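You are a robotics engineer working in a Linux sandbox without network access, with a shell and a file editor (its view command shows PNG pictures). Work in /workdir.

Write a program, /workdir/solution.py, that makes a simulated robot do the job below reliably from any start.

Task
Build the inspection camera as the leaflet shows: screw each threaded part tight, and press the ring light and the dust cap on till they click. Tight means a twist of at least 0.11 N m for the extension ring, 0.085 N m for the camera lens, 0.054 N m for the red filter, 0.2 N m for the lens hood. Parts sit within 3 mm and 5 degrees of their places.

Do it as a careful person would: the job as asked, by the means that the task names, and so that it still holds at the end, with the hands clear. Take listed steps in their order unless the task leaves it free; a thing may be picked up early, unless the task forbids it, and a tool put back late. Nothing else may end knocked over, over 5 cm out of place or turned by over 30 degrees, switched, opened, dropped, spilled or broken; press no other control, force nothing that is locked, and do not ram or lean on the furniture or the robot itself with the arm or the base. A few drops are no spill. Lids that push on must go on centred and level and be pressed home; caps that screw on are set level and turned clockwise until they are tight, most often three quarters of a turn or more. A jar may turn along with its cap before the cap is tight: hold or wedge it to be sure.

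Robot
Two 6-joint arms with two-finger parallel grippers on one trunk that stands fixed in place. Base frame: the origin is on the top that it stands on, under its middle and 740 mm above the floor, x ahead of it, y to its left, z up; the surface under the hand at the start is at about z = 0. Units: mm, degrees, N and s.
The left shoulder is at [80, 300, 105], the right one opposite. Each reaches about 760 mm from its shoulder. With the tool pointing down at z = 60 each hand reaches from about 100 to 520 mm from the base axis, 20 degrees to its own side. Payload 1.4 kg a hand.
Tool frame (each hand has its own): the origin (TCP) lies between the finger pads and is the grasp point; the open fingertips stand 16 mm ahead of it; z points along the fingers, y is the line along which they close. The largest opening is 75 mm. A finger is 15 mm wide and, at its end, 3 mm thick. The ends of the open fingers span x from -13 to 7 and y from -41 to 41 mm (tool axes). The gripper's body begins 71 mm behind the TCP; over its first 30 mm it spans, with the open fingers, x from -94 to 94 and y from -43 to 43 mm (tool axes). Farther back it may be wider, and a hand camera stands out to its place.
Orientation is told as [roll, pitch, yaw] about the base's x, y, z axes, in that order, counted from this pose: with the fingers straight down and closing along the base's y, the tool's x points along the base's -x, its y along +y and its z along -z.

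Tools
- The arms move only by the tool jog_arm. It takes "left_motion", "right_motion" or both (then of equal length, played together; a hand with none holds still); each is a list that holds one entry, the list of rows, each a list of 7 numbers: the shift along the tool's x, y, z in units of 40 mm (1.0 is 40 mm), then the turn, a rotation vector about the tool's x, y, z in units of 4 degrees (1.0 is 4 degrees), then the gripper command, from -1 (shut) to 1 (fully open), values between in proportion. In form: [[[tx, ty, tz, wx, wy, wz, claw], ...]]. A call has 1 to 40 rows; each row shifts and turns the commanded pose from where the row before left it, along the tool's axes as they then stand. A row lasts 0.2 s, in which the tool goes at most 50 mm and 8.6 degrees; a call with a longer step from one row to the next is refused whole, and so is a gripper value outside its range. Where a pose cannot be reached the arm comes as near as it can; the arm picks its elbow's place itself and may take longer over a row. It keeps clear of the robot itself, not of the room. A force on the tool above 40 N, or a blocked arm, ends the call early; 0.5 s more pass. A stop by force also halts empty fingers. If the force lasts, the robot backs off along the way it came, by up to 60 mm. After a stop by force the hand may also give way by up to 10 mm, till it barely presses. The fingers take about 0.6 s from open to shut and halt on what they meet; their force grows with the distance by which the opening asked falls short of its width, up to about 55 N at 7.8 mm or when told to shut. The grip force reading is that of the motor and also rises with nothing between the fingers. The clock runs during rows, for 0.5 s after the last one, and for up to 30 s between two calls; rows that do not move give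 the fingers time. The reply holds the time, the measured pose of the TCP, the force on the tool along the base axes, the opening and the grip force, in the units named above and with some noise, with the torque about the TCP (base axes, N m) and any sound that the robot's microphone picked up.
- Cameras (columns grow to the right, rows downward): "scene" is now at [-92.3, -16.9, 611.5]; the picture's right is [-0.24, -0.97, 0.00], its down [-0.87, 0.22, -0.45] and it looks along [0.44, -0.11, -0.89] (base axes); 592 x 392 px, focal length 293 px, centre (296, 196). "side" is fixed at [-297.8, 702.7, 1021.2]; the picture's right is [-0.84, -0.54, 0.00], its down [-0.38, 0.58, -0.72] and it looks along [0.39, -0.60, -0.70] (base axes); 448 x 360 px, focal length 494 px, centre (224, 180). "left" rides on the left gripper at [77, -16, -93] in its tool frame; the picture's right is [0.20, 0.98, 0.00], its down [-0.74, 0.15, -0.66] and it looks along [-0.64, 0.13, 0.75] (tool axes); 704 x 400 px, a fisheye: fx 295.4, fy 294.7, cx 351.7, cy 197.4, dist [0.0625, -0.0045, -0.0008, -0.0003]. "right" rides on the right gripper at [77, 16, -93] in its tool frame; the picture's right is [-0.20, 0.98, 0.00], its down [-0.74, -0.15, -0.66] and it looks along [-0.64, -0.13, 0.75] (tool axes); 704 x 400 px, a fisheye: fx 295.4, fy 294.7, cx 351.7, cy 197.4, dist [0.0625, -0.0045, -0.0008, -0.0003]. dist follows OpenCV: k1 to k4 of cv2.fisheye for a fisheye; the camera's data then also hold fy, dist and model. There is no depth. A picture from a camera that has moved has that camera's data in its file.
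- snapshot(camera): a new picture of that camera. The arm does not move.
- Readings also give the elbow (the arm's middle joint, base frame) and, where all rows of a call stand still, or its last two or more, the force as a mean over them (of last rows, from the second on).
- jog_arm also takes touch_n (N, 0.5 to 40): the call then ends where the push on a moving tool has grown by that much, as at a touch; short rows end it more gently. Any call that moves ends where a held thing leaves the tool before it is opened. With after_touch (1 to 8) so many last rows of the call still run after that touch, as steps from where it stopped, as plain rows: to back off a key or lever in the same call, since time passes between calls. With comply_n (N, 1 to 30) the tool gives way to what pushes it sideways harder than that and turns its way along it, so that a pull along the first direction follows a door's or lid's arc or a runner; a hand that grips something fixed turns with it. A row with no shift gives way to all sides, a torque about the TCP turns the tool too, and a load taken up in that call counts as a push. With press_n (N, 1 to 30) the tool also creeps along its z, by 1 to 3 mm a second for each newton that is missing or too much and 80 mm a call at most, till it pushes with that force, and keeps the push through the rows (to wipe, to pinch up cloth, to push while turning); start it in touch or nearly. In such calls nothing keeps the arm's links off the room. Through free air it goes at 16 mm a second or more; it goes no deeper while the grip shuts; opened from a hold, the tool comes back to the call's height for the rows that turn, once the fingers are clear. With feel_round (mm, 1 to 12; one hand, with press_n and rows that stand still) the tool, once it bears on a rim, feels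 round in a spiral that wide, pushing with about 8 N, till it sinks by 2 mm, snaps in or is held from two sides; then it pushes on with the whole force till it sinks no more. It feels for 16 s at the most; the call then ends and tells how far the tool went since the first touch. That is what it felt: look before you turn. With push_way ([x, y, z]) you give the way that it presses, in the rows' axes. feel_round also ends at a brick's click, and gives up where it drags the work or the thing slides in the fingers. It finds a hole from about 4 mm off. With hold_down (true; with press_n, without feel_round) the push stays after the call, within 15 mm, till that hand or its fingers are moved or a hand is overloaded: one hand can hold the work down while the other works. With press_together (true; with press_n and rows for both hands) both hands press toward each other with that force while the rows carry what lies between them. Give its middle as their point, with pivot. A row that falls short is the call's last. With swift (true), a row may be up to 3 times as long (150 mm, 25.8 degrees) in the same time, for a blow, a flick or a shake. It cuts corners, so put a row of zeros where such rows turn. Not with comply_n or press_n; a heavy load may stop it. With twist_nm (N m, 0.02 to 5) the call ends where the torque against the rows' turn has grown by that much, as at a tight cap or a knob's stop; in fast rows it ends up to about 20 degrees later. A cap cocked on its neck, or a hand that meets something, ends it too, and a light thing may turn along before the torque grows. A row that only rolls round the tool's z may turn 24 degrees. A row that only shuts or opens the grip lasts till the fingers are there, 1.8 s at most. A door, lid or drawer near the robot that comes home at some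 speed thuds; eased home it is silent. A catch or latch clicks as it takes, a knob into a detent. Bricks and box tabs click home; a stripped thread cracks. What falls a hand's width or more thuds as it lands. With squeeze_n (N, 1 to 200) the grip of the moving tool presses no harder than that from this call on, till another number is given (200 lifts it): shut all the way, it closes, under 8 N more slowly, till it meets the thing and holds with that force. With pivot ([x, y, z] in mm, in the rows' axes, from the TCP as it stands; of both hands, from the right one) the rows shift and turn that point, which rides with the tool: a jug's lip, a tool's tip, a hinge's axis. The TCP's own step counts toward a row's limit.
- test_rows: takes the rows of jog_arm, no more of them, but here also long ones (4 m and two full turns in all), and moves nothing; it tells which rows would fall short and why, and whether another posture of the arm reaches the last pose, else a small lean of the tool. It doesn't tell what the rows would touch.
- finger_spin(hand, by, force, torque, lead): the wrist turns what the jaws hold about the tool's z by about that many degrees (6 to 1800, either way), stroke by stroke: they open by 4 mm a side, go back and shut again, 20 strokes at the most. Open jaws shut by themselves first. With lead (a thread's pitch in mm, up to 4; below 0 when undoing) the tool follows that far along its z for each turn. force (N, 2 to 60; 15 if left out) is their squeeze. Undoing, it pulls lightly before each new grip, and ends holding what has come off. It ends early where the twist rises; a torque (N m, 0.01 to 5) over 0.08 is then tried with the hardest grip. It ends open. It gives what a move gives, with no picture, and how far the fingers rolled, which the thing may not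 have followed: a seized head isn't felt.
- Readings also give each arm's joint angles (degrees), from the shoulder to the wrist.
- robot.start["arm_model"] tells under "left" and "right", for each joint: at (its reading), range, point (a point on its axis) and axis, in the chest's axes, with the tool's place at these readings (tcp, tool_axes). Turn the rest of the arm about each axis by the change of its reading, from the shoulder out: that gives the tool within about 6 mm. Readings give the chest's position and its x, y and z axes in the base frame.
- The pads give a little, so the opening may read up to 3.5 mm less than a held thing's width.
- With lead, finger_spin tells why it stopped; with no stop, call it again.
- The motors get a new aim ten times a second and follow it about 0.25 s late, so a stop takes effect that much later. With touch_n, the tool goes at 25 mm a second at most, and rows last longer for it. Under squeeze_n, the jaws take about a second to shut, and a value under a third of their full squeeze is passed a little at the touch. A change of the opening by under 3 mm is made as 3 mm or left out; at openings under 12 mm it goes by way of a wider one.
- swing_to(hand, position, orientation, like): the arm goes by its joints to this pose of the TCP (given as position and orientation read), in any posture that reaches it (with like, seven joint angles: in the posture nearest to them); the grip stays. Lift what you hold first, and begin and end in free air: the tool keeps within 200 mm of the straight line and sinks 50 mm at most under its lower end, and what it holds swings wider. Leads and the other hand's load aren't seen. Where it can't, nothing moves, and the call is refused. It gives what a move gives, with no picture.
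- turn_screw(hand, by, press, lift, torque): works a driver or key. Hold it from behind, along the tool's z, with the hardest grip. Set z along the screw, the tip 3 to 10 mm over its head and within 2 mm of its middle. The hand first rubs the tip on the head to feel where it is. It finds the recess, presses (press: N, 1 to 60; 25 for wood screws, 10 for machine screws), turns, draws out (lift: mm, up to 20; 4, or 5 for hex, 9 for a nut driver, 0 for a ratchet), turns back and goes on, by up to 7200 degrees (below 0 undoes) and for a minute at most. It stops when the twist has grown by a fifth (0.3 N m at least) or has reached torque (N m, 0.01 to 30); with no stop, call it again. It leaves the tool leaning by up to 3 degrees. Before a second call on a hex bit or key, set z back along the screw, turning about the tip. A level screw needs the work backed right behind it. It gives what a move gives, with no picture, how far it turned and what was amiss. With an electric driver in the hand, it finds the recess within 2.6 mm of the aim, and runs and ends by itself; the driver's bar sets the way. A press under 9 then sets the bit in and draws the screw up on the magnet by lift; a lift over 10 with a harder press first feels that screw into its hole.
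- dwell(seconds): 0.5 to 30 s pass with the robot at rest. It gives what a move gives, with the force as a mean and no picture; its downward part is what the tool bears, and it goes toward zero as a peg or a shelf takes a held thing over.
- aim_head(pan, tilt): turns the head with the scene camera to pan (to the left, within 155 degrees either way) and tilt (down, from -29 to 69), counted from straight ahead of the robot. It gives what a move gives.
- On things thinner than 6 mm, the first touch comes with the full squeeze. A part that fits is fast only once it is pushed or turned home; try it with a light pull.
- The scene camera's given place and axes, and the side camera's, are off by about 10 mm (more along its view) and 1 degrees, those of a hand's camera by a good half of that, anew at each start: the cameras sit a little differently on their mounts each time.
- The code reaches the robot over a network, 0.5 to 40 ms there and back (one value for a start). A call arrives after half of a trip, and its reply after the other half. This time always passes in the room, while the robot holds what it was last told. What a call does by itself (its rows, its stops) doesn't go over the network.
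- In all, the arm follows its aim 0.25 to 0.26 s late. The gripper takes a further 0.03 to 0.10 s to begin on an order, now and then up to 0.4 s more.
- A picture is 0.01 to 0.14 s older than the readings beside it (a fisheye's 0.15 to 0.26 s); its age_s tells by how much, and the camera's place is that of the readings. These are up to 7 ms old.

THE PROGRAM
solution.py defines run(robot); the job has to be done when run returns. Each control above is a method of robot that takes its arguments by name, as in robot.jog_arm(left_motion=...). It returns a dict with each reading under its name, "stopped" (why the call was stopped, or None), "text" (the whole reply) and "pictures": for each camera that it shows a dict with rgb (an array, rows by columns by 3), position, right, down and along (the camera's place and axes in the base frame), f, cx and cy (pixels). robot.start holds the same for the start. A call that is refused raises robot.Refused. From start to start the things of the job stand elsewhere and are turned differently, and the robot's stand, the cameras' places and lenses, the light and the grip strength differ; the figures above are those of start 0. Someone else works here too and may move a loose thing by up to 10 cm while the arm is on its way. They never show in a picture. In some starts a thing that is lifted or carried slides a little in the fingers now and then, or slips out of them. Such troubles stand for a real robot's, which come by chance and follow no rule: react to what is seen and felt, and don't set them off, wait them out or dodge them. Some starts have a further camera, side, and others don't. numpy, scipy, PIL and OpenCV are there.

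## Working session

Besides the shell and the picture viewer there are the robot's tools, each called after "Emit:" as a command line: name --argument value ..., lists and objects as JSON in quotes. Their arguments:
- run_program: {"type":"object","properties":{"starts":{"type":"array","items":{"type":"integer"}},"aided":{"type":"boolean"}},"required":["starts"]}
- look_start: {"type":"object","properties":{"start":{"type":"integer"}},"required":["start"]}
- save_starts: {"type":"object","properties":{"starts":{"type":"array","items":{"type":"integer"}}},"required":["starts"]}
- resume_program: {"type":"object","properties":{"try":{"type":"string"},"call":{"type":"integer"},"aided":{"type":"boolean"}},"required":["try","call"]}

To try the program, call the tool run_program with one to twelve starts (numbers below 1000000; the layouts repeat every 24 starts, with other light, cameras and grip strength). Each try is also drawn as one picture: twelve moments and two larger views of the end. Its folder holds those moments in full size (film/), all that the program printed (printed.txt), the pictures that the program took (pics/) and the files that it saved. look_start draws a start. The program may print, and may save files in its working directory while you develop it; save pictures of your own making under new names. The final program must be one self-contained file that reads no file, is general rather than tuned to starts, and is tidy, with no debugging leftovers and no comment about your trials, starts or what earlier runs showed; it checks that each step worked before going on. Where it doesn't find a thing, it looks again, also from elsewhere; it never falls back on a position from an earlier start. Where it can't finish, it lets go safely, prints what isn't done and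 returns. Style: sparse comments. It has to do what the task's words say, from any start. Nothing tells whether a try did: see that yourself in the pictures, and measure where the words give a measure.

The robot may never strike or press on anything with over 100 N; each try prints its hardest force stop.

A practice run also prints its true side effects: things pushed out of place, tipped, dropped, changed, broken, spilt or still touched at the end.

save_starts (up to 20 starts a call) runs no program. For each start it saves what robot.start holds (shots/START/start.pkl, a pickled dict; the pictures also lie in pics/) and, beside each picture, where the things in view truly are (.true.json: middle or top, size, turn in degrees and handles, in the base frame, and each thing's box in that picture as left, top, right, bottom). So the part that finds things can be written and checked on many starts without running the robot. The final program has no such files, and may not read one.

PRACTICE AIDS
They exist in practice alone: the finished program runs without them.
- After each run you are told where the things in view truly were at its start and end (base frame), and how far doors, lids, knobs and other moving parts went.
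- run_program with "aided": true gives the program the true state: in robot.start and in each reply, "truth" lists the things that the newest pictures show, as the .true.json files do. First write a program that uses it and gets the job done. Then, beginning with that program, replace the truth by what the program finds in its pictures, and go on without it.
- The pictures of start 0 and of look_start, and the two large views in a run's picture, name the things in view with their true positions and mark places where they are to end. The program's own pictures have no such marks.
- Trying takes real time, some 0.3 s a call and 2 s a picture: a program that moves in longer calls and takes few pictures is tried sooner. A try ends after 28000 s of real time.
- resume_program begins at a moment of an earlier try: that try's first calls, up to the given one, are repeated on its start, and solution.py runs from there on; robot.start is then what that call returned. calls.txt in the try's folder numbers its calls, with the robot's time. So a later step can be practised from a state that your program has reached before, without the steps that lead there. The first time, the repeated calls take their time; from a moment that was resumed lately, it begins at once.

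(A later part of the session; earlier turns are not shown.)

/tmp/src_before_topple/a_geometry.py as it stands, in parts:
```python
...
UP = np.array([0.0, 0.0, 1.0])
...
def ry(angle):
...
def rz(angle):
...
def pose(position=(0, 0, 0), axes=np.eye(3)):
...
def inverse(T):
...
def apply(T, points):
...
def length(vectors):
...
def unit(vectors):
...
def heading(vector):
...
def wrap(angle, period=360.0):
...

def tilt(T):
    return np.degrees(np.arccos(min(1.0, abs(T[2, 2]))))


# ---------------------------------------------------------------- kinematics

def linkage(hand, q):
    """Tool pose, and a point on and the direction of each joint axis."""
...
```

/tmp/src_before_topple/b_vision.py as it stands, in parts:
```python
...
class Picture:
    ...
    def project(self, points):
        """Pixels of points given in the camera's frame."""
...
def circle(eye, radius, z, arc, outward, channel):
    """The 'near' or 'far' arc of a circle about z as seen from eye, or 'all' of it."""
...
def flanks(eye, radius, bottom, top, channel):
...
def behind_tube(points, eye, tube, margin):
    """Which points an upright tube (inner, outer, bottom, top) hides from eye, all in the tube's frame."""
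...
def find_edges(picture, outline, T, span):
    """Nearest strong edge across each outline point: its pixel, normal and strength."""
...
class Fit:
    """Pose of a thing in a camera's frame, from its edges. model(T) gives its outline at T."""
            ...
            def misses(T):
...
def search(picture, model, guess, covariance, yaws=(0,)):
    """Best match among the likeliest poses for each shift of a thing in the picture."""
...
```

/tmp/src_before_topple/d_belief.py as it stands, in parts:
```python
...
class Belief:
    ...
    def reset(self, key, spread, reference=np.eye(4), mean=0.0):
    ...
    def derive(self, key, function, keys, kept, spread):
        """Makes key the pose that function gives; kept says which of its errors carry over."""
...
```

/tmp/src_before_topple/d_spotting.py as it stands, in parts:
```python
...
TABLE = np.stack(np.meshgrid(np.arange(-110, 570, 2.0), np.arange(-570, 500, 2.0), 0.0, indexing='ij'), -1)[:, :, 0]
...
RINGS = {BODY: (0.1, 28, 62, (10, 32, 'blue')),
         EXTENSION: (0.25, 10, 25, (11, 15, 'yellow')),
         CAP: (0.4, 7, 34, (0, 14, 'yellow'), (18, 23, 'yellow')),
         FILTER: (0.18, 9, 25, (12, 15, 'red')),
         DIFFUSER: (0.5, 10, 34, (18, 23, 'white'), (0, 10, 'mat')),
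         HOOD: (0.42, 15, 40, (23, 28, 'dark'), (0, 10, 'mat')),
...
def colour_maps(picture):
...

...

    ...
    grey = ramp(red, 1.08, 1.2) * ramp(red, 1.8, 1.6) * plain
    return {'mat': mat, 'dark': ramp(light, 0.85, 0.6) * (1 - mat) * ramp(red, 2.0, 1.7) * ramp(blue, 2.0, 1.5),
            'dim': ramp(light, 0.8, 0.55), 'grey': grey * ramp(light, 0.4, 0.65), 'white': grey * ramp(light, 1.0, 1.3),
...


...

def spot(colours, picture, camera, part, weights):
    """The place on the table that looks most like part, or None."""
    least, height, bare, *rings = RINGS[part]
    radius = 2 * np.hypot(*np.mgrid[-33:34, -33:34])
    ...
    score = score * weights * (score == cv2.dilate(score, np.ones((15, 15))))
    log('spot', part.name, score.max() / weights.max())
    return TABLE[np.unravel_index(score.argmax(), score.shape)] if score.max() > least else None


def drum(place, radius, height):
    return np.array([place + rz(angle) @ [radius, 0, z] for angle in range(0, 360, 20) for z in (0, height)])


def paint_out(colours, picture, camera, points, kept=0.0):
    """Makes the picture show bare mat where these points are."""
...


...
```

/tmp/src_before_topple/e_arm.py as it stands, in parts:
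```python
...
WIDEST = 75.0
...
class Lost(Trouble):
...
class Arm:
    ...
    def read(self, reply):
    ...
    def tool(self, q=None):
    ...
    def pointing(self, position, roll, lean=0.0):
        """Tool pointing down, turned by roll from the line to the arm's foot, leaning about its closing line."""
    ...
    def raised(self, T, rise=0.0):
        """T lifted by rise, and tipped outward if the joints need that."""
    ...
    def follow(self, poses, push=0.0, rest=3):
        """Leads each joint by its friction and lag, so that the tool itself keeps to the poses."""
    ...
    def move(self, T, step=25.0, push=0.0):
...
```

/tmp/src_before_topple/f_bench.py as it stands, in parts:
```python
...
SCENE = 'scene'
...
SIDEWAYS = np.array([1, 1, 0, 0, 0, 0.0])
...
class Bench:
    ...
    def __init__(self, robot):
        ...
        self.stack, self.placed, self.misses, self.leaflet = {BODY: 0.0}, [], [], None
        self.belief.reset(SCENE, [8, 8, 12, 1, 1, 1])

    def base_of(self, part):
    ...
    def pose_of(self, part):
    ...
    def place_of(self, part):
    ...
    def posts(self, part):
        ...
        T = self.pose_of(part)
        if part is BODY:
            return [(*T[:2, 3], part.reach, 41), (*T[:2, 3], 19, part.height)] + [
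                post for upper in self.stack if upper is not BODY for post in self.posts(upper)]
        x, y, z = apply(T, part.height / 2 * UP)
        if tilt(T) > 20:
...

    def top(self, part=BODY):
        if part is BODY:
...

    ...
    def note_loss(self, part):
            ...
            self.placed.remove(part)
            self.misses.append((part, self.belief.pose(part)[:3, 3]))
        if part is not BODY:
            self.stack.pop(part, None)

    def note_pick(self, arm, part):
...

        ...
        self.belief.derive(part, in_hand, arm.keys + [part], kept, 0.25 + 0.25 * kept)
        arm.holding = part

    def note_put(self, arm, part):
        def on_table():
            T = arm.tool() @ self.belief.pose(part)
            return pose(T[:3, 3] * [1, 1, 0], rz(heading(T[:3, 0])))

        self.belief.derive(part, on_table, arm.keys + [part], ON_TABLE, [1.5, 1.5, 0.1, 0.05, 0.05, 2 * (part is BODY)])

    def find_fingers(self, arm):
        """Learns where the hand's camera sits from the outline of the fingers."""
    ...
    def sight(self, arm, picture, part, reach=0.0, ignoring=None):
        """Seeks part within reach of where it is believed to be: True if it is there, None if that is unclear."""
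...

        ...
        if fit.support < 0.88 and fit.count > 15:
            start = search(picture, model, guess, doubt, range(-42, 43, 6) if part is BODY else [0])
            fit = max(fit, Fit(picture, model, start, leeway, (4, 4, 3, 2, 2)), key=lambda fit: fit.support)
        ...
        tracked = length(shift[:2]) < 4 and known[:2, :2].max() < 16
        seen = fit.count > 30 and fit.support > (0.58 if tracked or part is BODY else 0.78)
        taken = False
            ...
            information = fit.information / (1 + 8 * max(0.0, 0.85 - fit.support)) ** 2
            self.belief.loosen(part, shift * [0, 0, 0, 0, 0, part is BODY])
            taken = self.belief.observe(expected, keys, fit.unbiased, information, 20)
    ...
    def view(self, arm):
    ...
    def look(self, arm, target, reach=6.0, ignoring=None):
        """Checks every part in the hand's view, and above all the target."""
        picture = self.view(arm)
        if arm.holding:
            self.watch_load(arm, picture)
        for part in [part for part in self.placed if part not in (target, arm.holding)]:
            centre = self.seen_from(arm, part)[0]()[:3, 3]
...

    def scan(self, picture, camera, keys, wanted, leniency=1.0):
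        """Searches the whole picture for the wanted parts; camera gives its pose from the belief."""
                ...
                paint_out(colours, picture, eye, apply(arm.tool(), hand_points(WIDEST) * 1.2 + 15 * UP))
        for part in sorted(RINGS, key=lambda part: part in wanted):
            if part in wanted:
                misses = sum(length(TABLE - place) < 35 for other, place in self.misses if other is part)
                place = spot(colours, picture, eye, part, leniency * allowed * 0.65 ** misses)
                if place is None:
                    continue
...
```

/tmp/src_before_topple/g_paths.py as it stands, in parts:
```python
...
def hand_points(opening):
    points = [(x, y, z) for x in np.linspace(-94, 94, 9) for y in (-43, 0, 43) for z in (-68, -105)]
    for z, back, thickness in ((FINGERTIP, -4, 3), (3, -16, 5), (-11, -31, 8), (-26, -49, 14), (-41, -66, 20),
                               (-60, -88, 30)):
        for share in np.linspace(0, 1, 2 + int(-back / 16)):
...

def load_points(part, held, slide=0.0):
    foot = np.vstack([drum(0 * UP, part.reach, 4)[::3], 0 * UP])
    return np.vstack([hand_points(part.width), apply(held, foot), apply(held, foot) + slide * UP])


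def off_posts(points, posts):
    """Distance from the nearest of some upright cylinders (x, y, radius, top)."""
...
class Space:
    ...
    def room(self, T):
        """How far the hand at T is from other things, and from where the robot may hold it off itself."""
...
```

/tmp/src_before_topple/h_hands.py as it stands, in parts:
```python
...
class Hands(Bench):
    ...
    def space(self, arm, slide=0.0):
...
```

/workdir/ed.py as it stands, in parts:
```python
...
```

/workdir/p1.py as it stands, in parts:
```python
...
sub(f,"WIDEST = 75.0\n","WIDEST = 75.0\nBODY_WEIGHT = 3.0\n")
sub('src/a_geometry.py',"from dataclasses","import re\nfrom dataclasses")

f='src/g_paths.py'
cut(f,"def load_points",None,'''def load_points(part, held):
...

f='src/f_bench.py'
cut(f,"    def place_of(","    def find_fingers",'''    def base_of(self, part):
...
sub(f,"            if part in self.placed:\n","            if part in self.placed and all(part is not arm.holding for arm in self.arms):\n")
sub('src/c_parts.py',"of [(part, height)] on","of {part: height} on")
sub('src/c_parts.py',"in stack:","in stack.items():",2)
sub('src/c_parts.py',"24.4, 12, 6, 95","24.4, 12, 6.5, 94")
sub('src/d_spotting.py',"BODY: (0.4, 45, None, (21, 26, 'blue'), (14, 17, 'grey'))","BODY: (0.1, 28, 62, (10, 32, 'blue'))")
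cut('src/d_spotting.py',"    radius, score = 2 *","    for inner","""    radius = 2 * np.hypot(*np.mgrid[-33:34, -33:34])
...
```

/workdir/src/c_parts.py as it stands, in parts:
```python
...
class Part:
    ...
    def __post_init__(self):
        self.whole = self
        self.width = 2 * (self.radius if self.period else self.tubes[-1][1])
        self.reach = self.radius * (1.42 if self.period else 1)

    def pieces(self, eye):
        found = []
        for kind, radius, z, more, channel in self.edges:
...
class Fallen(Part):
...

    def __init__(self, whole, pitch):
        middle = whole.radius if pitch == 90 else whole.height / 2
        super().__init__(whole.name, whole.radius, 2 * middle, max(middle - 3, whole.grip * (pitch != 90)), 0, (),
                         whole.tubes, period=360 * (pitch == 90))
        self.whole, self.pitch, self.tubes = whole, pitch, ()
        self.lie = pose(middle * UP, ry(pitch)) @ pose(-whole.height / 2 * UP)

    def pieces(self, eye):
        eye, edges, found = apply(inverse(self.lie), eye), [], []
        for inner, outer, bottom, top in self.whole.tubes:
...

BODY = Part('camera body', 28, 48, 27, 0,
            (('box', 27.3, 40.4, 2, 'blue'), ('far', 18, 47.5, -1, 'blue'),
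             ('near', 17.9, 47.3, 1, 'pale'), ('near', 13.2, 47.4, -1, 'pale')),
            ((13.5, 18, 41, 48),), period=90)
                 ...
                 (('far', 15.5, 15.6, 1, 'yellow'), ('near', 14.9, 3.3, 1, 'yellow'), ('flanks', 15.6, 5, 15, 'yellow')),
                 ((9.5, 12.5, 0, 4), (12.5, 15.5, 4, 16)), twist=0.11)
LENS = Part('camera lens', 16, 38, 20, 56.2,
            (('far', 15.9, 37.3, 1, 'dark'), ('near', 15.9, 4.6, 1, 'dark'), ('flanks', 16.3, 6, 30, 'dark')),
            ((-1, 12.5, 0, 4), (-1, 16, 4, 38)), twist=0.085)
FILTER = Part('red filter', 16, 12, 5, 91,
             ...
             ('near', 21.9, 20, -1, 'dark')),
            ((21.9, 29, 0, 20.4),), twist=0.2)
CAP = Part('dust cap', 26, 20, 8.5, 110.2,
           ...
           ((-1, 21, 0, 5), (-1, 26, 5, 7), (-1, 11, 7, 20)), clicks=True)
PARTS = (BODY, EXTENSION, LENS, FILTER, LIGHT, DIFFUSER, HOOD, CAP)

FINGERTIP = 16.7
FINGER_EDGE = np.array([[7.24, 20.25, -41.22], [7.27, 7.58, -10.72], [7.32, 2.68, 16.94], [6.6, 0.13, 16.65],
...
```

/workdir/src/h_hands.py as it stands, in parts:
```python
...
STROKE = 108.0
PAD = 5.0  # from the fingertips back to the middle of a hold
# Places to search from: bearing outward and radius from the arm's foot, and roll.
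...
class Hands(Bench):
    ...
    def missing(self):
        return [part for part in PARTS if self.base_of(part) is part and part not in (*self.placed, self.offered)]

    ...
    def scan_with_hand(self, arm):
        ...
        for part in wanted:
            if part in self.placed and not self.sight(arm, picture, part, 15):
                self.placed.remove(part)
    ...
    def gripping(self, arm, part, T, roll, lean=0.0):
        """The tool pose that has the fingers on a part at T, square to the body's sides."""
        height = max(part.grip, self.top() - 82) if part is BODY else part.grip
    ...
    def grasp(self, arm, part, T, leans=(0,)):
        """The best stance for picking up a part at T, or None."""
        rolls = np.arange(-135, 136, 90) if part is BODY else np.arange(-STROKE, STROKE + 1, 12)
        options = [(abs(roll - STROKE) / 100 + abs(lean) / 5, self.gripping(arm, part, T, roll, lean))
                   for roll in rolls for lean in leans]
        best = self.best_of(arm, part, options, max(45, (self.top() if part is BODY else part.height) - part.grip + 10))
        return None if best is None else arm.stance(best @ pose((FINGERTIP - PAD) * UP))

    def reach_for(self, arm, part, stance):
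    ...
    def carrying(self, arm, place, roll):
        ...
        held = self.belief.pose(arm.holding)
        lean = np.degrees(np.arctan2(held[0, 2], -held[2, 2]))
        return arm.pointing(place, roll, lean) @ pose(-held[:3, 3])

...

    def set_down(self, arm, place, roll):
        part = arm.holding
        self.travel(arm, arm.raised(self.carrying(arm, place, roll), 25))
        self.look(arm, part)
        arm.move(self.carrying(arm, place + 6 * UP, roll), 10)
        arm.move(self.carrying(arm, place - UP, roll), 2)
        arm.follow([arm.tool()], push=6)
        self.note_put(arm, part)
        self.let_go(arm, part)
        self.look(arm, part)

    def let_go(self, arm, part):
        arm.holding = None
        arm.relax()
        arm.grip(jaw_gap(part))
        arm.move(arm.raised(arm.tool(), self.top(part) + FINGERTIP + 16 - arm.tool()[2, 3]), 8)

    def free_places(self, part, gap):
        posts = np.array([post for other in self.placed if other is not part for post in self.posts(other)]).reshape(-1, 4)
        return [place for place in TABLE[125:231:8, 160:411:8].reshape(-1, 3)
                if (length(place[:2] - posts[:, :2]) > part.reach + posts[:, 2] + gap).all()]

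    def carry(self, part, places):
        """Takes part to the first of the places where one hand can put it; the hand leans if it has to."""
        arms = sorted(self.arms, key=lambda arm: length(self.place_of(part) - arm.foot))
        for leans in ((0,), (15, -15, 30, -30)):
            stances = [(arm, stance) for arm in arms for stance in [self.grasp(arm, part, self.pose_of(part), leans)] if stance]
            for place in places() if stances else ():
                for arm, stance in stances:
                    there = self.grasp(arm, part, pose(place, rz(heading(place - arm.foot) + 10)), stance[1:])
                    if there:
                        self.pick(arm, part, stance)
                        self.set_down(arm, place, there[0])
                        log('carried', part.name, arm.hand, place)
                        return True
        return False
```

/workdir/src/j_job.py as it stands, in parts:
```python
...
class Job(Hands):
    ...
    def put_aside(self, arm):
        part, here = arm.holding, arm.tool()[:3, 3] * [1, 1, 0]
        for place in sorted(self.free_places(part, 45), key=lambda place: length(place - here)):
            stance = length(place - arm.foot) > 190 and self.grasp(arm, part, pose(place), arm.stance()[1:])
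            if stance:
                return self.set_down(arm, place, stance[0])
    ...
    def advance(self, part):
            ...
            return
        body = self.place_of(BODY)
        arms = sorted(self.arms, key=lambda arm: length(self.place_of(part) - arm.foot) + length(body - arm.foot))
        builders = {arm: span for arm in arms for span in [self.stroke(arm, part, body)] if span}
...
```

```bash
cd /workdir && export OMP_NUM_THREADS=1; grep -h DROP runs/023_*/dev.txt | awk '{k=$4" "$5; a[k]=a[k]" "$3":"$6"/t"$8"/"$10} END{for(k in a)print k,a[k]}'; W=110 ./sm.sh 23 | grep -v thud | head -24; tail -n 12 runs/023_start52/dev.txt | cut -c1-150
```

```text
dust cap  0:l0/t0/1 1:l-80/t0/78 2:l-82/t0/133 0:l0/t0/248
ring light  0:l0/t0/466 1:l-82/t0/209 2:l-87/t0/187 0:l0/t0/7 0:l0/t0/2 1:l-92/t0/23
lens hood  0:l0/t0/1 2:l-80/t180/68 0:l0/t0/0 1:l-88/t0/1
red filter  0:l0/t0/8 1:l82/t0/40 2:l85/t180/16 0:l0/t0/20 0:l0/t0/8 0:l0/t0/3 1:l83/t0/52
   :/t/ :/t/ :/t/
diffuser ring  0:l0/t0/342 1:l-95/t0/62 2:l-92/t0/57 0:l0/t0/4 1:l89/t90/17
extension ring  1:l86/t0/26 2:l90/t180/71 0:l0/t0/12 0:l0/t180/37 0:l0/t0/2 1:l84/t180/30
camera lens  0:l0/t0/6 1:l85/t90/53 0:l0/t0/6 0:l0/t0/11 0:l0/t90/37
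== 023_start48 tight:  meas:  unsettled 1 carried 
c32 TROUBLE the extension ring is not where it was ring 207,191,0 y170 t0 | body 93,-104,0 y114 t0
c288 TROUBLE the lens hood is not where it was ring 276,205,0 y-179 t0 | body 93,-104,0 y114 t0
== 023_start52 tight:  meas:  unsettled 0 carried 
c148 CRASH Traceback (most recent call last):
UnboundLocalError: cannot access local variable 'lean' where it is not associated with a value
== 023_start54 tight:  meas:  unsettled 0 carried 
c114 CRASH Traceback (most recent call last):
UnboundLocalError: cannot access local variable 'lean' where it is not associated with a value
== 023_start55 tight:  meas:  unsettled 2 carried 
c340 CRASH Traceback (most recent call last):
UnboundLocalError: cannot access local variable 'lean' where it is not associated with a value
    try: main(REC)
         ~~~~^^^^^
  File "solution.py", line 1727, in main
    J.setbacks=0;J.attempt(step)
                 ~~~~~~~~~^^^^^^
  File "solution.py", line 1619, in attempt
    return step()
  File "solution.py", line 1720, in step
    log('DROP',rep,part.name,'l%d'%(lean-stance[1]),'tilt',t['tilt'],'went %d'%length((c-p)[:2]),t['centre'])
                                    ^^^^
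UnboundLocalError: cannot access local variable 'lean' where it is not associated with a value
```

```bash
cd /workdir && export OMP_NUM_THREADS=1; time python3 ex.py 22.24 22.28 22.30 22.31 23.48 23.52 23.54 23.55; cat > t_ex.py <<'E'
import glob,pickle,sys,types,time
m=types.ModuleType('sol');sys.modules['sol']=m
exec(''.join(open(f).read() for f in sorted(glob.glob('/workdir/src/[a-d]_*.py')))+'\n'+(sys.argv[1] if len(sys.argv)>1 else ''),m.__dict__);globals().update({k:v for k,v in m.__dict__.items() if not k.startswith('__')})
np.set_printoptions(precision=2,suppress=True,linewidth=200)
BY={p.name:p for p in PARTS}
C=sorted(sum([pickle.load(open(f,'rb')) for f in sorted(glob.glob('/workdir/exs/*.pkl'))],[]),key=lambda c:(c['part'],c['truth']['tilt']))
def pic(s):
    p=Picture({**s['pic'],'rgb':cv2.imdecode(s['pic']['png'],1)});p.usable=cv2.imdecode(s['usable'],0);return p
def one(c):
    t0=time.time();part=BY[c['part']];V=[(pic(v),v['camera']) for v in c['views']];place=np.array(c['truth']['centre'])*[1,1,0]
    def match(shape,yaw):
        fits=[]
        for p,cam in V:
            model=lambda T:stack_outline({shape:0},T)
            start=search(p,model,inverse(cam)@pose(place,rz(yaw)),np.diag(np.square([8,8,.1,.1,.1,.1])))
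            fits.append(Fit(p,model,start,np.diag(np.square([2,2,1,.5,.5,8])),(4,3,2,2)))
        return fits
    R={(pitch,yaw):match(Fallen(part,pitch),yaw) for pitch,yaw in [(0,0),(180,0)]+[(90,y) for y in range(0,360,20)]}
    R['own']=match(part,0)
    S={k:np.mean([f.support for f in v]) for k,v in R.items()};ly=max([k for k in S if k[0]==90],key=S.get)
    opp=max(S[(90,(ly[1]+180+d)%360)] for d in(-20,0,20));true={0:(0,0),90:ly,180:(180,0)}[round(c['truth']['tilt']/90)*90]
    ims=[]
    for (p,cam),f in list(zip(V,R[true]))[:1]:
        uv=p.project(apply(f.pose,stack_outline({Fallen(part,true[0]):0},f.pose).points));o=np.maximum(np.rint(uv.mean(0)-60).astype(int),0)
        im=cv2.resize(p.rgb.astype(np.uint8)[o[1]:o[1]+120,o[0]:o[0]+120],(240,240),interpolation=cv2.INTER_CUBIC)
        for u in uv[::2]: cv2.circle(im,tuple(np.rint((u-o+.5)*2-.5).astype(int).tolist()),0,(255,0,255),-1)
        ims.append(np.ascontiguousarray(im[::-1,::-1]))
    return '%-14s %-5s t%-3d n%d own %.2f | up %.2f flip %.2f lie %.2f opp %.2f  %.0fs'%(c['part'],c['run'],c['truth']['tilt'],len(V),S['own'],S[0,0],S[180,0],S[ly],opp,time.time()-t0),ims
if __name__=='__main__':
    from multiprocessing import Pool
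    if len(sys.argv)>2: C=[c for c in C if c['part'].split()[0] in sys.argv[2]]
    out=Pool(2).map(one,C,1);print('\n'.join(o[0] for o in out))
    from mont import montage
    sel=list({(c['part'],round(c['truth']['tilt']/90)):o for c,o in zip(C,out)}.values())
    montage([o[1][0] for o in sel],6,labels=[o[0][15:26] for o in sel])
E
python3 t_ex.py
```

```text
CRASH
CRASH
[('22.24', 1), ('22.28', 1), ('22.30', 1), ('22.31', 1), ('23.48', 10), ('23.52', 4), ('23.54', 3), ('23.55', 9)]
camera lens    23.48 t0   n3 own 0.97 | up 0.45 flip 0.48 lie 0.42 opp 0.38  3s
camera lens    23.52 t0   n3 own 0.96 | up 0.41 flip 0.54 lie 0.41 opp 0.38  3s
camera lens    23.54 t0   n3 own 0.94 | up 0.44 flip 0.49 lie 0.34 opp 0.33  3s
camera lens    22.24 t90  n3 own 0.50 | up 0.38 flip 0.39 lie 0.44 opp 0.42  3s
camera lens    22.30 t90  n3 own 0.49 | up 0.36 flip 0.35 lie 0.42 opp 0.29  3s
camera lens    23.48 t90  n3 own 0.46 | up 0.34 flip 0.34 lie 0.43 opp 0.41  3s
camera lens    23.55 t90  n3 own 0.50 | up 0.34 flip 0.33 lie 0.46 opp 0.43  3s
camera lens    22.28 t180 n3 own 0.97 | up 0.32 flip 0.34 lie 0.34 opp 0.33  3s
diffuser ring  23.48 t0   n3 own 0.94 | up 0.96 flip 0.96 lie 0.23 opp 0.21  3s
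diffuser ring  23.55 t0   n3 own 0.96 | up 0.95 flip 0.95 lie 0.19 opp 0.17  3s
diffuser ring  23.55 t90  n3 own 0.17 | up 0.16 flip 0.16 lie 0.98 opp 0.97  2s
dust cap       23.48 t0   n3 own 1.00 | up 1.00 flip 0.52 lie 0.25 opp 0.24  4s
dust cap       23.55 t0   n3 own 1.00 | up 1.00 flip 0.63 lie 0.24 opp 0.24  5s
extension ring 23.52 t0   n3 own 0.92 | up 0.69 flip 0.62 lie 0.61 opp 0.57  3s
extension ring 23.55 t0   n3 own 0.94 | up 0.63 flip 0.59 lie 0.54 opp 0.52  4s
extension ring 22.31 t180 n3 own 0.87 | up 0.52 flip 0.63 lie 0.49 opp 0.46  3s
extension ring 23.48 t180 n2 own 0.94 | up 0.55 flip 0.72 lie 0.56 opp 0.53  2s
extension ring 23.54 t180 n3 own 0.85 | up 0.53 flip 0.65 lie 0.45 opp 0.44  4s
extension ring 23.55 t180 n3 own 0.94 | up 0.57 flip 0.66 lie 0.48 opp 0.47  3s
lens hood      23.48 t0   n3 own 0.95 | up 0.50 flip 0.49 lie 0.25 opp 0.24  2s
lens hood      23.55 t0   n3 own 0.97 | up 0.47 flip 0.47 lie 0.23 opp 0.22  2s
lens hood      23.48 t180 n3 own 0.82 | up 0.40 flip 0.40 lie 0.25 opp 0.24  2s
red filter     23.48 t0   n3 own 0.86 | up 0.71 flip 0.73 lie 0.44 opp 0.40  2s
red filter     23.52 t0   n3 own 0.79 | up 0.70 flip 0.72 lie 0.45 opp 0.45  3s
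red filter     23.54 t0   n3 own 0.82 | up 0.73 flip 0.78 lie 0.44 opp 0.41  3s
red filter     23.55 t0   n3 own 0.81 | up 0.71 flip 0.75 lie 0.44 opp 0.42  3s
red filter     23.48 t180 n3 own 0.80 | up 0.72 flip 0.71 lie 0.44 opp 0.38  3s
ring light     23.48 t0   n3 own 0.96 | up 0.55 flip 0.43 lie 0.27 opp 0.25  4s
ring light     23.52 t0   n3 own 0.99 | up 0.62 flip 0.47 lie 0.26 opp 0.24  3s
ring light     23.55 t0   n3 own 1.00 | up 0.59 flip 0.46 lie 0.25 opp 0.24  3s
real	1m21.077s
user	2m17.446s
sys	0m3.120s
```

View /workdir/v/a.png

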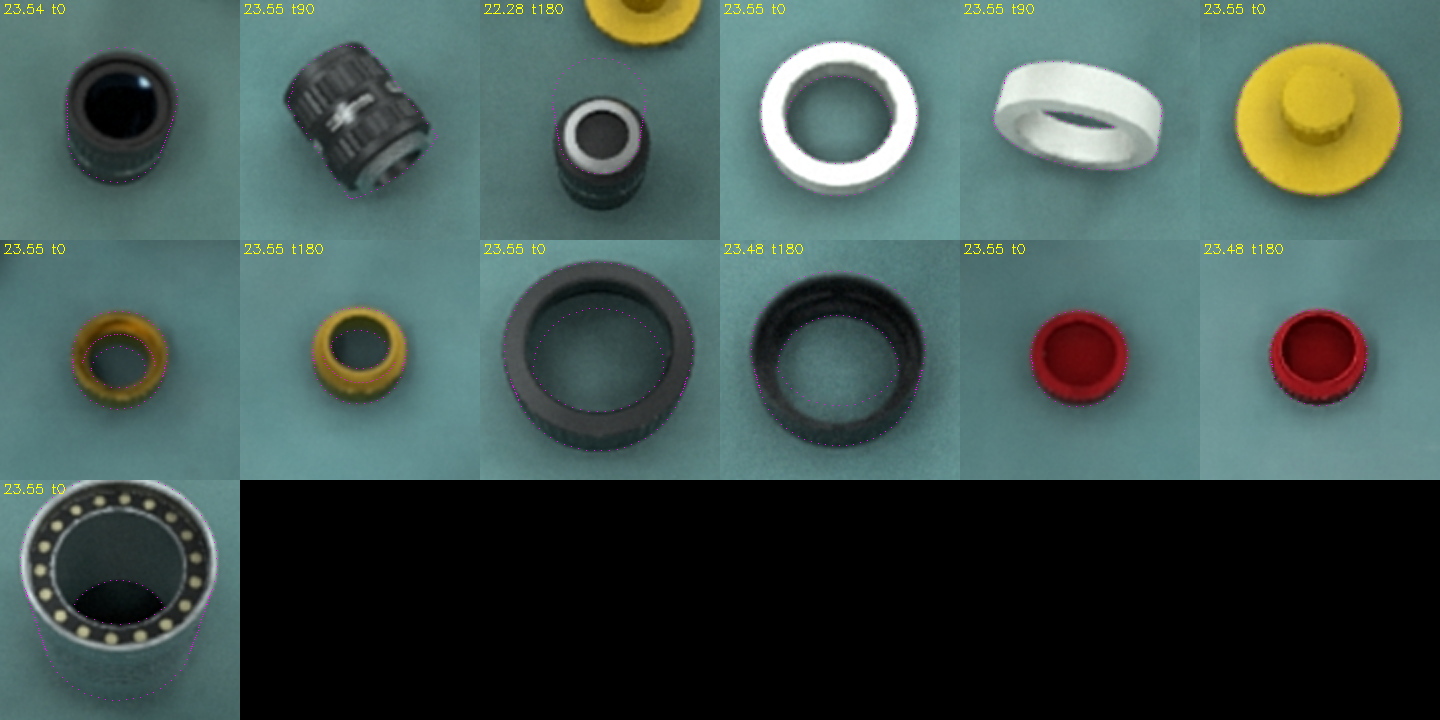

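```bash
cd /workdir && export OMP_NUM_THREADS=1 && python3 - <<'E'
from ed import *
cut('src/c_parts.py',"""        eye, edges, found = apply(inverse(self.lie), eye), [], []""","\n\nBODY = Part(","""        eye, channel, edges = apply(inverse(self.lie), eye), self.whole.edges[0][-1], []
        for inner, outer, bottom, top in self.whole.tubes:
            edges += flanks(eye, outer, bottom, top, channel)
            for radius, outward in [(outer, 1), (inner, -1)][:1 + (inner > 0)]:
                for z, end in ((bottom, -UP), (top, UP)):
                    points, tangents, falls, _ = circle(eye, radius, z, 'all', outward, channel)
                    edges.append((points, tangents, falls + end, channel))
        shown = [~np.any([behind_tube(2 * points - eye, eye, tube, -0.15) for tube in self.whole.tubes], axis=0)
                 for points, *_ in edges]
        if self.whole is LENS and unit(eye)[2] < -0.3:
            edges += [circle(eye, 8.3, 0, 'all', -1, 'pale'), circle(eye, 12.5, 3.5, 'near', 1, 'pale')]
            shown += [slice(None)] * 2
        return [(apply(self.lie, points[kept]),
                 *(np.broadcast_to(d, points.shape)[kept] @ self.lie[:3, :3].T for d in directions), channel)
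                for kept, (points, *directions, channel) in zip(shown, edges)]
""")
E
cat > /tmp/dims.py <<'E'
import sys;sys.argv=sys.argv[:1]
from t_ex import *
def tune(a):
    name,tubes,free=a;part=BY[name];items=[]
    def setp(v): part.tubes=tuple(tuple(v[x] if isinstance(x,str) else x for x in t) for t in tubes)
    setp(free)
    for c in C:
        if c['part']!=name or abs(c['truth']['tilt']-90)<20: continue
        sh=Fallen(part,round(c['truth']['tilt']/180)*180);model=lambda T,sh=sh:stack_outline({sh:0},T)
        for v in c['views']:
            p=pic(v);st=search(p,model,inverse(v['camera'])@pose(np.array(c['truth']['centre'])*[1,1,0]),np.diag(np.square([8,8,.1,.1,.1,.1])));items.append((p,model,st))
    def sc(v):
        setp(v);s=[]
        for p,mo,st in items:
            T=Fit(p,mo,st,np.diag(np.square([2,2,.5,.3,.3,8])),(4,2)).pose;o=mo(T);e,n,g=find_edges(p,o,T,3);mi=((e-p.project(apply(T,o.points)))*n).sum(1);s.append(np.mean(np.exp(-mi**2)*(g>2.5)))
        return np.mean(s)
    best=sc(free);b0=best
    for step in(1,.5,.5,.25):
        for k in free:
            for d in(step,-step):
                while True:
                    v={**free,k:free[k]+d};s=sc(v)
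                    if s>best+.003: best,free=s,v
                    else: break
    return name,round(b0,2),round(best,2),free
from multiprocessing import Pool
for r in Pool(2).map(tune,[('extension ring',(('a','b',0,'h'),('c','d','h',16)),dict(a=9.5,b=12.5,c=12.5,d=15.5,h=4)),
 ('lens hood',(('a','b',0,'h'),('c','b','h','t')),dict(a=26,b=29,c=21.9,h=16,t=20.4)),
 ('red filter',((-1,'a',0,'h'),(-1,'b','h',12)),dict(a=13,b=16,h=3)),
 ('camera lens',((-1,'a',0,'h'),(-1,'b','h','t')),dict(a=12.5,b=16,h=4,t=38))],1): print(r)
E
time python3 - < /tmp/dims.py
```

```text
('extension ring', np.float64(0.56), np.float64(0.77), {'a': 10.5, 'b': 13.0, 'c': 12.5, 'd': 15.5, 'h': 5})
('lens hood', np.float64(0.61), np.float64(0.74), {'a': 27.5, 'b': 29.5, 'c': 21.9, 'h': 13.75, 't': 19.4})
('red filter', np.float64(0.69), np.float64(0.87), {'a': 11.5, 'b': 16, 'h': 9.5})
('camera lens', np.float64(0.74), np.float64(0.78), {'a': 12.5, 'b': 16, 'h': 7, 't': 38})
real	0m20.340s
user	0m33.586s
sys	0m0.254s
```

```bash
cd /workdir && export OMP_NUM_THREADS=1 && python3 - <<'E'
from ed import *
sub('src/c_parts.py',"((9.5, 12.5, 0, 4), (12.5, 15.5, 4, 16))","((10.5, 12.8, 0, 4.5), (12.5, 15.5, 4.5, 16))")
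sub('src/c_parts.py',"((-1, 12.5, 0, 4), (-1, 16, 4, 38))","((-1, 12.5, 0, 5), (-1, 16, 5, 38))")
sub('src/c_parts.py',"((21.9, 29, 0, 20.4),)","((27.3, 29.2, 0, 14), (21.9, 29.2, 14, 20.4))")
sub('src/c_parts.py',"""        self.whole = self
""","""        self.whole, self.lie = self, np.eye(4)
""")
cut('src/c_parts.py',"    def __init__(self, whole, pitch):","    def pieces(self, eye):\n        eye, channel","""    def __init__(self, whole, pitch):
        lie = pose(axes=ry(pitch)) @ pose(-whole.height / 2 * UP)
        heights = apply(lie, whole.corners)[:, 2]
        super().__init__(whole.name, whole.radius, np.ptp(heights), max(5, -heights.min() - 3), 0, (), whole.tubes,
                         period=360 * (pitch % 180 > 0))
        self.whole, self.pitch, self.lie = whole, pitch, pose(-heights.min() * UP) @ lie
        self.tubes, self.width, self.corners = (), 2 * whole.radius, apply(self.lie, whole.corners)

""")
sub('src/c_parts.py',"""        self.reach = self.radius * (1.42 if self.period else 1)
""","""        self.reach = self.radius * (1.42 if self.period else 1)
        self.corners = np.vstack([drum(bottom * UP, outer, top - bottom, 60) for _, outer, bottom, top
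                                  in ([(0, self.reach, 0, self.height)] if self.period else self.tubes)])
""")
sub('src/c_parts.py',"FINGERTIP = 16.7","""ON_SIDE = {part: Fallen(part, 139 if part is CAP else 90) for part in PARTS[1:]}
ON_HEAD = {part: Fallen(part, 180) for part in PARTS[1:]}

FINGERTIP = 16.7""")
sub('src/c_parts.py',"HOOD, CAP)\n\nON_SIDE","HOOD, CAP)\nON_SIDE")
cut('src/d_spotting.py',"def drum(","def paint_out")
sub('src/a_geometry.py',"""def tilt(T):
    return np.degrees(np.arccos(min(1.0, abs(T[2, 2]))))
""","""def tilt(T):
    return np.degrees(np.arccos(min(1.0, abs(T[2, 2]))))


def drum(place, radius, height, step=20):
    return np.array([place + rz(angle) @ [radius, 0, z] for angle in range(0, 360, step) for z in (0, height)])
""")
cut('src/g_paths.py',"def load_points(","def off_posts","""def load_points(part, held, slide=0.0):
    corners = apply(held, part.corners)
    return np.vstack([hand_points(part.width), corners, corners + slide * UP])


""")
sub('src/g_paths.py',"""for z in (-68, -105)]
""","""for z in (-68, -105)]
    points += [(x, y, z) for x in (-80, -10) for y in (-35, 35) for z in (-140, -180)]
""")
sub('src/d_spotting.py',"""def spot(colours, picture, camera, part, weights):
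    \"\"\"The place on the table that looks most like part, or None.\"\"\"
    least, height, bare, *rings = RINGS[part]""","""def spot(colours, picture, camera, pattern, weights):
    \"\"\"The place on the table that looks most like the pattern, or None.\"\"\"
    least, height, bare, *rings = pattern""")
sub('src/d_spotting.py',"log('spot', part.name,","log('spot', rings[0],")
sub('src/d_spotting.py',"return {'mat': mat, 'dark'","return {'mat': mat, 'any': 1 - mat,\n            'dark'")
# bench
sub('src/f_bench.py',"""        self.belief.reset(SCENE,""","""        self.upset = set()  # parts that may not stand upright
        self.belief.reset(SCENE,""")
cut('src/f_bench.py',"        x, y, z = apply(T, part.height / 2 * UP)","    def top(","""        if part.whole is not part or part in self.upset:
            return [(*T[:2, 3], part.reach + 8, part.height + 5)]
        return [(*T[:2, 3], outer, T[2, 3] + top) for _, outer, _, top in part.tubes]

""")
sub('src/f_bench.py',"""            self.misses.append((part, self.belief.pose(part)[:3, 3]))
        if part is not BODY:
            self.stack.pop(part, None)
""","""            self.misses.append((part.whole, self.belief.pose(part)[:3, 3]))
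        if part is not BODY:
            self.stack.pop(part, None)
            if part.whole is not part or sum(other is part for other, _ in self.misses) > 1:
                self.upset.add(part.whole)

    def note_shape(self, part, shape, T, spread):
        self.placed[self.placed.index(part)] = shape
        self.belief.reset(shape, spread, T)
""")
sub('src/f_bench.py',"""        arm.holding = part

    def note_put""","""        arm.holding = part
        self.upset |= {part.whole} - {BODY}

    def note_put""")
sub('src/f_bench.py',"2 * (part is BODY)])\n\n    def find_fingers","2 * bool(part.period)])\n\n    def find_fingers")
sub('src/f_bench.py',"range(-42, 43, 6) if part is BODY else [0])","range(-42, 43, 6) if part.period else [0])")
sub('src/f_bench.py',"(0.58 if tracked or part is BODY else 0.78)","(0.45 if part.whole is not part else 0.58 if tracked or part is BODY else 0.78)")
sub('src/f_bench.py',"shift * [0, 0, 0, 0, 0, part is BODY]","shift * [0, 0, 0, 0, 0, bool(part.period)]")
sub('src/f_bench.py',"if part not in (target, arm.holding)]:","if part not in (target, arm.holding, *self.upset)]:")
sub('src/f_bench.py',"""        if arm.holding:
            self.watch_load""","""        if arm.holding and tilt(self.belief.pose(arm.holding)) < 35:
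            self.watch_load""")
sub('src/f_bench.py',"""                place = spot(colours, picture, eye, part, leniency * allowed * 0.65 ** misses)
""","""                weights = leniency * allowed * 0.65 ** misses
                place = spot(colours, picture, eye, RINGS[part], weights)
                if place is None and part in self.upset:
                    place = spot(colours, picture, eye, (0.25, part.radius, 2.1 * part.radius, (0, part.radius, 'any')), weights)
""")
sub('src/f_bench.py',"sorted(RINGS, key=lambda part: part in wanted)","sorted(RINGS, key=lambda part: (part in wanted, part in self.upset))")
sub('src/f_bench.py',"    def scan(self, picture","""    def judge(self, part, views):
        \"\"\"Finds which way up a part lies, from some (picture, camera pose).\"\"\"
        def match(shape, yaw):
            model, fits = partial(stack_outline, {shape: 0}), []
            T = pose(self.place_of(part), rz(yaw))
            for (picture, camera), reach in zip(views, (10, 3, 3)):
                start = search(picture, model, inverse(camera) @ T, np.diag(np.square(reach * SIDEWAYS)))
                fits.append(Fit(picture, model, start, np.diag(np.square([2, 2, 1, 0.5, 0.5, 8])), (4, 3, 2, 2)))
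                T = levelled(camera @ fits[-1].pose)
            support = np.mean([fit.support for fit in fits])
            return (support - 0.3) * np.sqrt(np.mean([fit.count for fit in fits])), support, shape, T

        score, support, _, T = match(Fallen(part, 0), 0)
        matches = [(1.12 * score, support, part, T), match(ON_HEAD[part], 0)]
        matches += [match(ON_SIDE[part], yaw) for yaw in range(0, 360, 20)]
        _, support, shape, T = max(matches, key=lambda match: match[0])
        log('judged', part.name, getattr(shape, 'pitch', 0), support, np.array([m[0] for m in matches[:2]] + [max(m[0] for m in matches[2:])]), tru(part))
        if support < 0.45:
            raise Lost(part)
        self.note_shape(part, shape, T, [3, 3, 0.1, 0.05, 0.05, 3 * bool(shape.period)])
        self.upset.remove(part)

    def scan(self, picture""")
cut('src/f_bench.py',"            T = arm.tool() @ self.belief.pose(part)\n            return pose(T[:3, 3] * [1, 1, 0]","\n        self.belief.derive(part, on_table","            return levelled(arm.tool() @ self.belief.pose(part))\n")
sub('src/a_geometry.py',"def drum(","""def levelled(T):
    return pose(T[:3, 3] * [1, 1, 0], rz(heading(T[:3, 0])))


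def drum(""")
# hands
sub('src/h_hands.py',"""        return [part for part in PARTS if self.base_of(part) is part and part not in (*self.placed, self.offered)]""","""        known = [part.whole for part in self.placed] + [self.offered]
        return [part for part in PARTS if self.base_of(part) is part and part not in known]""")
sub('src/h_hands.py',"if part in self.placed and not self.sight(arm, picture, part, 15):","if part in self.placed and part not in self.upset and not self.sight(arm, picture, part, 15):")
sub('src/h_hands.py',"""        if part is BODY:
            roll += wrap(heading(T[:3, 0]) - heading(point - arm.foot) - roll, 90)""","""        if part.period:
            roll += wrap(heading(T[:3, 0]) - heading(point - arm.foot) - roll, min(part.period, 180))""")
sub('src/h_hands.py',"has the fingers on a part at T, square to the body's sides","has the fingers on a part at T, square to its sides if it is not round")
sub('src/h_hands.py',"np.arange(-135, 136, 90) if part is BODY else","np.arange(-135, 136, 90) if part.period else")
sub('src/h_hands.py',"""                   for roll in rolls for lean in leans]
""","""                   for roll in rolls for lean in leans]
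        if part is ON_SIDE.get(part.whole):
            options = [(cost, tool) for cost, tool in options[1:3] if tool[:3, 2] @ T[:3, 0] < 0.1]
""")
sub('src/h_hands.py',"""        lean = np.degrees(np.arctan2(held[0, 2], -held[2, 2]))
""","""        lean = np.clip(np.degrees(np.arctan2(held[0, 2], -held[2, 2])), -LEAN, LEAN)
""")
sub('src/h_hands.py',"PAD = 5.0","LEAN = 40.0\nPAD = 5.0")
cut('src/h_hands.py',"    def set_down(","    def let_go(","""    def set_down(self, arm, place, roll):
        part = arm.holding

        def above(height):
            T = self.carrying(arm, place, roll)
            return pose((height - apply(T, load_points(part, self.belief.pose(part)))[:, 2].min()) * UP) @ T

        self.travel(arm, arm.raised(above(25)))
        self.look(arm, part)
        arm.move(above(6), 10)
        arm.move(above(-1), 2)
        arm.follow([arm.tool()], push=6)
        level = (arm.tool() @ self.belief.pose(part) @ part.lie)[2, 2] > 0.995
        self.note_put(arm, part)
        self.let_go(arm, part)
        if level:
            self.look(arm, part)
            self.upset.discard(part)
        else:
            self.note_shape(part, part.whole, self.belief.pose(part), 10 * SIDEWAYS)

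""")
cut('src/h_hands.py',"    def free_places(",None,"""    def free_places(self, part, gap):
        posts = np.array([post for other in self.placed if other is not part for post in self.posts(other)]).reshape(-1, 4)
        return [place for place in TABLE[125:247:8, 104:467:8].reshape(-1, 3)
                if (length(place[:2] - posts[:, :2]) > part.reach + posts[:, 2] + gap).all()]

    def open_places(self, part, near):
        \"\"\"Places within easy reach, the roomiest and nearest first.\"\"\"
        return [place for gap in (50, 35, 20) for place in sorted(self.free_places(part, gap), key=lambda at: length(at - near))
                if 190 < min(length(place - arm.foot) for arm in self.arms) < 380]

    def carry(self, part, places, tipped=None):
        \"\"\"Takes part to the first of the places where one hand can put it, leaning the hand if it has to.

        To leave it tipped, the hand leans one way to pick it up and the other way to set it down.\"\"\"
        arms = sorted(self.arms, key=lambda arm: length(self.place_of(part) - arm.foot))
        for leans in ((LEAN,), (-LEAN,)) if tipped else ((0,), (15, -15, 30, -30)):
            stances = [(arm, stance) for arm in arms for stance in [self.grasp(arm, part, self.pose_of(part), leans)] if stance]
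            for place in places() if stances else ():
                for arm, (roll, lean) in stances:
                    there = self.grasp(arm, tipped or part, pose(place, rz(heading(place - arm.foot) + 100)),
                                       [-lean if tipped else lean])
                    if there:
                        self.pick(arm, part, (roll, lean))
                        if tipped:
                            holds = [self.belief.pose(part) @ pose(axes=rz(yaw)) @ part.lie @ inverse(tipped.lie) for yaw in (0, 180)]
                            self.note_shape(part, tipped, min(holds, key=lambda T: T[2, 2]), np.ones(6))
                            arm.holding = tipped
                        self.set_down(arm, place, there[0])
                        log('carried', part.name, arm.hand, place)
                        return True
        return False

    def examine(self, part):
        place, views = self.place_of(part), []
        for arm in sorted(self.arms, key=lambda arm: abs(length(place - arm.foot) - 300)):
            for roll in (-70, 0, 70, 105, -105):
                T = arm.raised(arm.pointing(place + (62 + 2 * part.radius) * UP, roll))
                if len(views) < 3 and (self.space(arm).room(T) > (14, 0)).all():
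                    arm.width = WIDEST
                    self.travel(arm, T)
                    views.append((self.view(arm), arm.camera()))
                    log('VIEW', part.name, arm.hand)
        if not views:
            raise Lost(part)
        self.judge(part, views)

    def stand_up(self, part):
        \"\"\"Tips a fallen part by a quarter turn, or else turns it to where a hand can do that.\"\"\"
        places = partial(self.open_places, part, self.place_of(part))
        if not (self.carry(part, places, ON_SIDE[part.whole] if part.pitch == 180 else part.whole) or self.carry(part, places)):
            raise Lost(part)
""")
sub('src/j_job.py',"""        for place in sorted(self.free_places(part, 45), key=lambda place: length(place - here)):
            stance = length(place - arm.foot) > 190 and self.grasp(arm, part, pose(place), arm.stance()[1:])
""","""        for place in self.open_places(part, here):
            stance = self.grasp(arm, part, pose(place), arm.stance(self.carrying(arm, place, 0))[1:])
""")
sub('src/j_job.py',"""        body = self.place_of(BODY)
        arms = sorted""","""        for loose in self.placed:
            if loose in self.upset:
                return self.examine(loose)
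            if loose.whole is not loose:
                return self.stand_up(loose)
        body = self.place_of(BODY)
        arms = sorted""")
E
cat > e13.py <<'E'
def main(robot):
    J=Job(robot);J.wake();J.find()
    for arm in J.arms*2: J.attempt(J.find if J.missing() else partial(J.survey,arm))
    def settle(part,up):
        if J.missing(): return J.find()
        for arm in J.arms:
            if arm.holding: return J.put_aside(arm)
        if part in J.upset: return J.examine(part)
        shape=[p for p in J.placed if p.whole is part][0]
        if up:
            if shape is part: return 'ok'
            return J.stand_up(shape)
        if shape is ON_HEAD[part]: return 'ok'
        n[0]+=1
        if n[0]>2: return 'ok'
        if shape is not part: J.belief.references[shape]=J.belief.references[shape]@pose(axes=rz(180));J.belief.mean[J.belief.slots[shape]]*=0
        if shape is ON_SIDE[CAP]: J.note_shape(shape,part,J.belief.pose(shape),5*SIDEWAYS);J.upset.add(part);return 'ok'
        places=partial(J.open_places,shape,J.place_of(shape))
        J.carry(shape,places,ON_SIDE[part] if shape is part else part) or J.carry(shape,places)
    for part in SEL:
        for up in (0,1):
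            n=[0];J.setbacks=0
            for _ in range(12):
                if J.setbacks>3 or J.attempt(partial(settle,part,up))=='ok': break
            log('RESULT',up,tru(part))
            if not up:
                for p in [p for p in J.placed if p.whole is part]: J.placed.remove(p)
                J.upset.add(part)
SEL=PARTS[1:]
E
./mk.sh e13.py
```

```text
(no output)
```

Emit:
run_program --starts '[24]' --aided true

```text
start 24: the program ran to its end; ended at 1004 s after 572 calls; force stops 0; side effects: none; picture: runs/024_start24/film.png
truly, at the start (base frame, mm): camera body middle [89.0, -106.0, 24.0], turned 114.0 degrees; diffuser ring middle [378.0, -255.0, 6.0], turned 76.0 degrees; extension ring middle [168.0, 156.0, 8.0], turned 165.0 degrees; camera lens middle [395.0, -145.0, 19.0], turned 46.0 degrees; red filter middle [291.0, 92.0, 6.0], turned -101.0 degrees; ring light middle [376.0, -381.0, 29.0], turned 28.0 degrees; lens hood middle [325.0, -163.0, 11.0], turned -89.0 degrees; dust cap middle [263.0, 14.0, 10.0], turned -123.0 degrees; leaflet middle [571.0, -112.0, 133.0], turned -89.0 degrees
truly, at the end (base frame, mm): camera body middle [89.0, -106.0, 24.0], turned 114.0 degrees; diffuser ring middle [385.0, -305.0, 6.0], turned 60.0 degrees; extension ring middle [238.0, 180.0, 8.0], turned -82.0 degrees; camera lens middle [361.0, -69.0, 19.0], turned -12.0 degrees; red filter middle [287.0, 85.0, 6.0], turned 88.0 degrees; ring light middle [269.0, -307.0, 29.0], turned -117.0 degrees; lens hood middle [322.0, -161.0, 11.0], turned -88.0 degrees; dust cap middle [258.0, -71.0, 10.0], turned 102.0 degrees; leaflet middle [577.0, -111.0, 133.0], turned -89.0 degrees
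```

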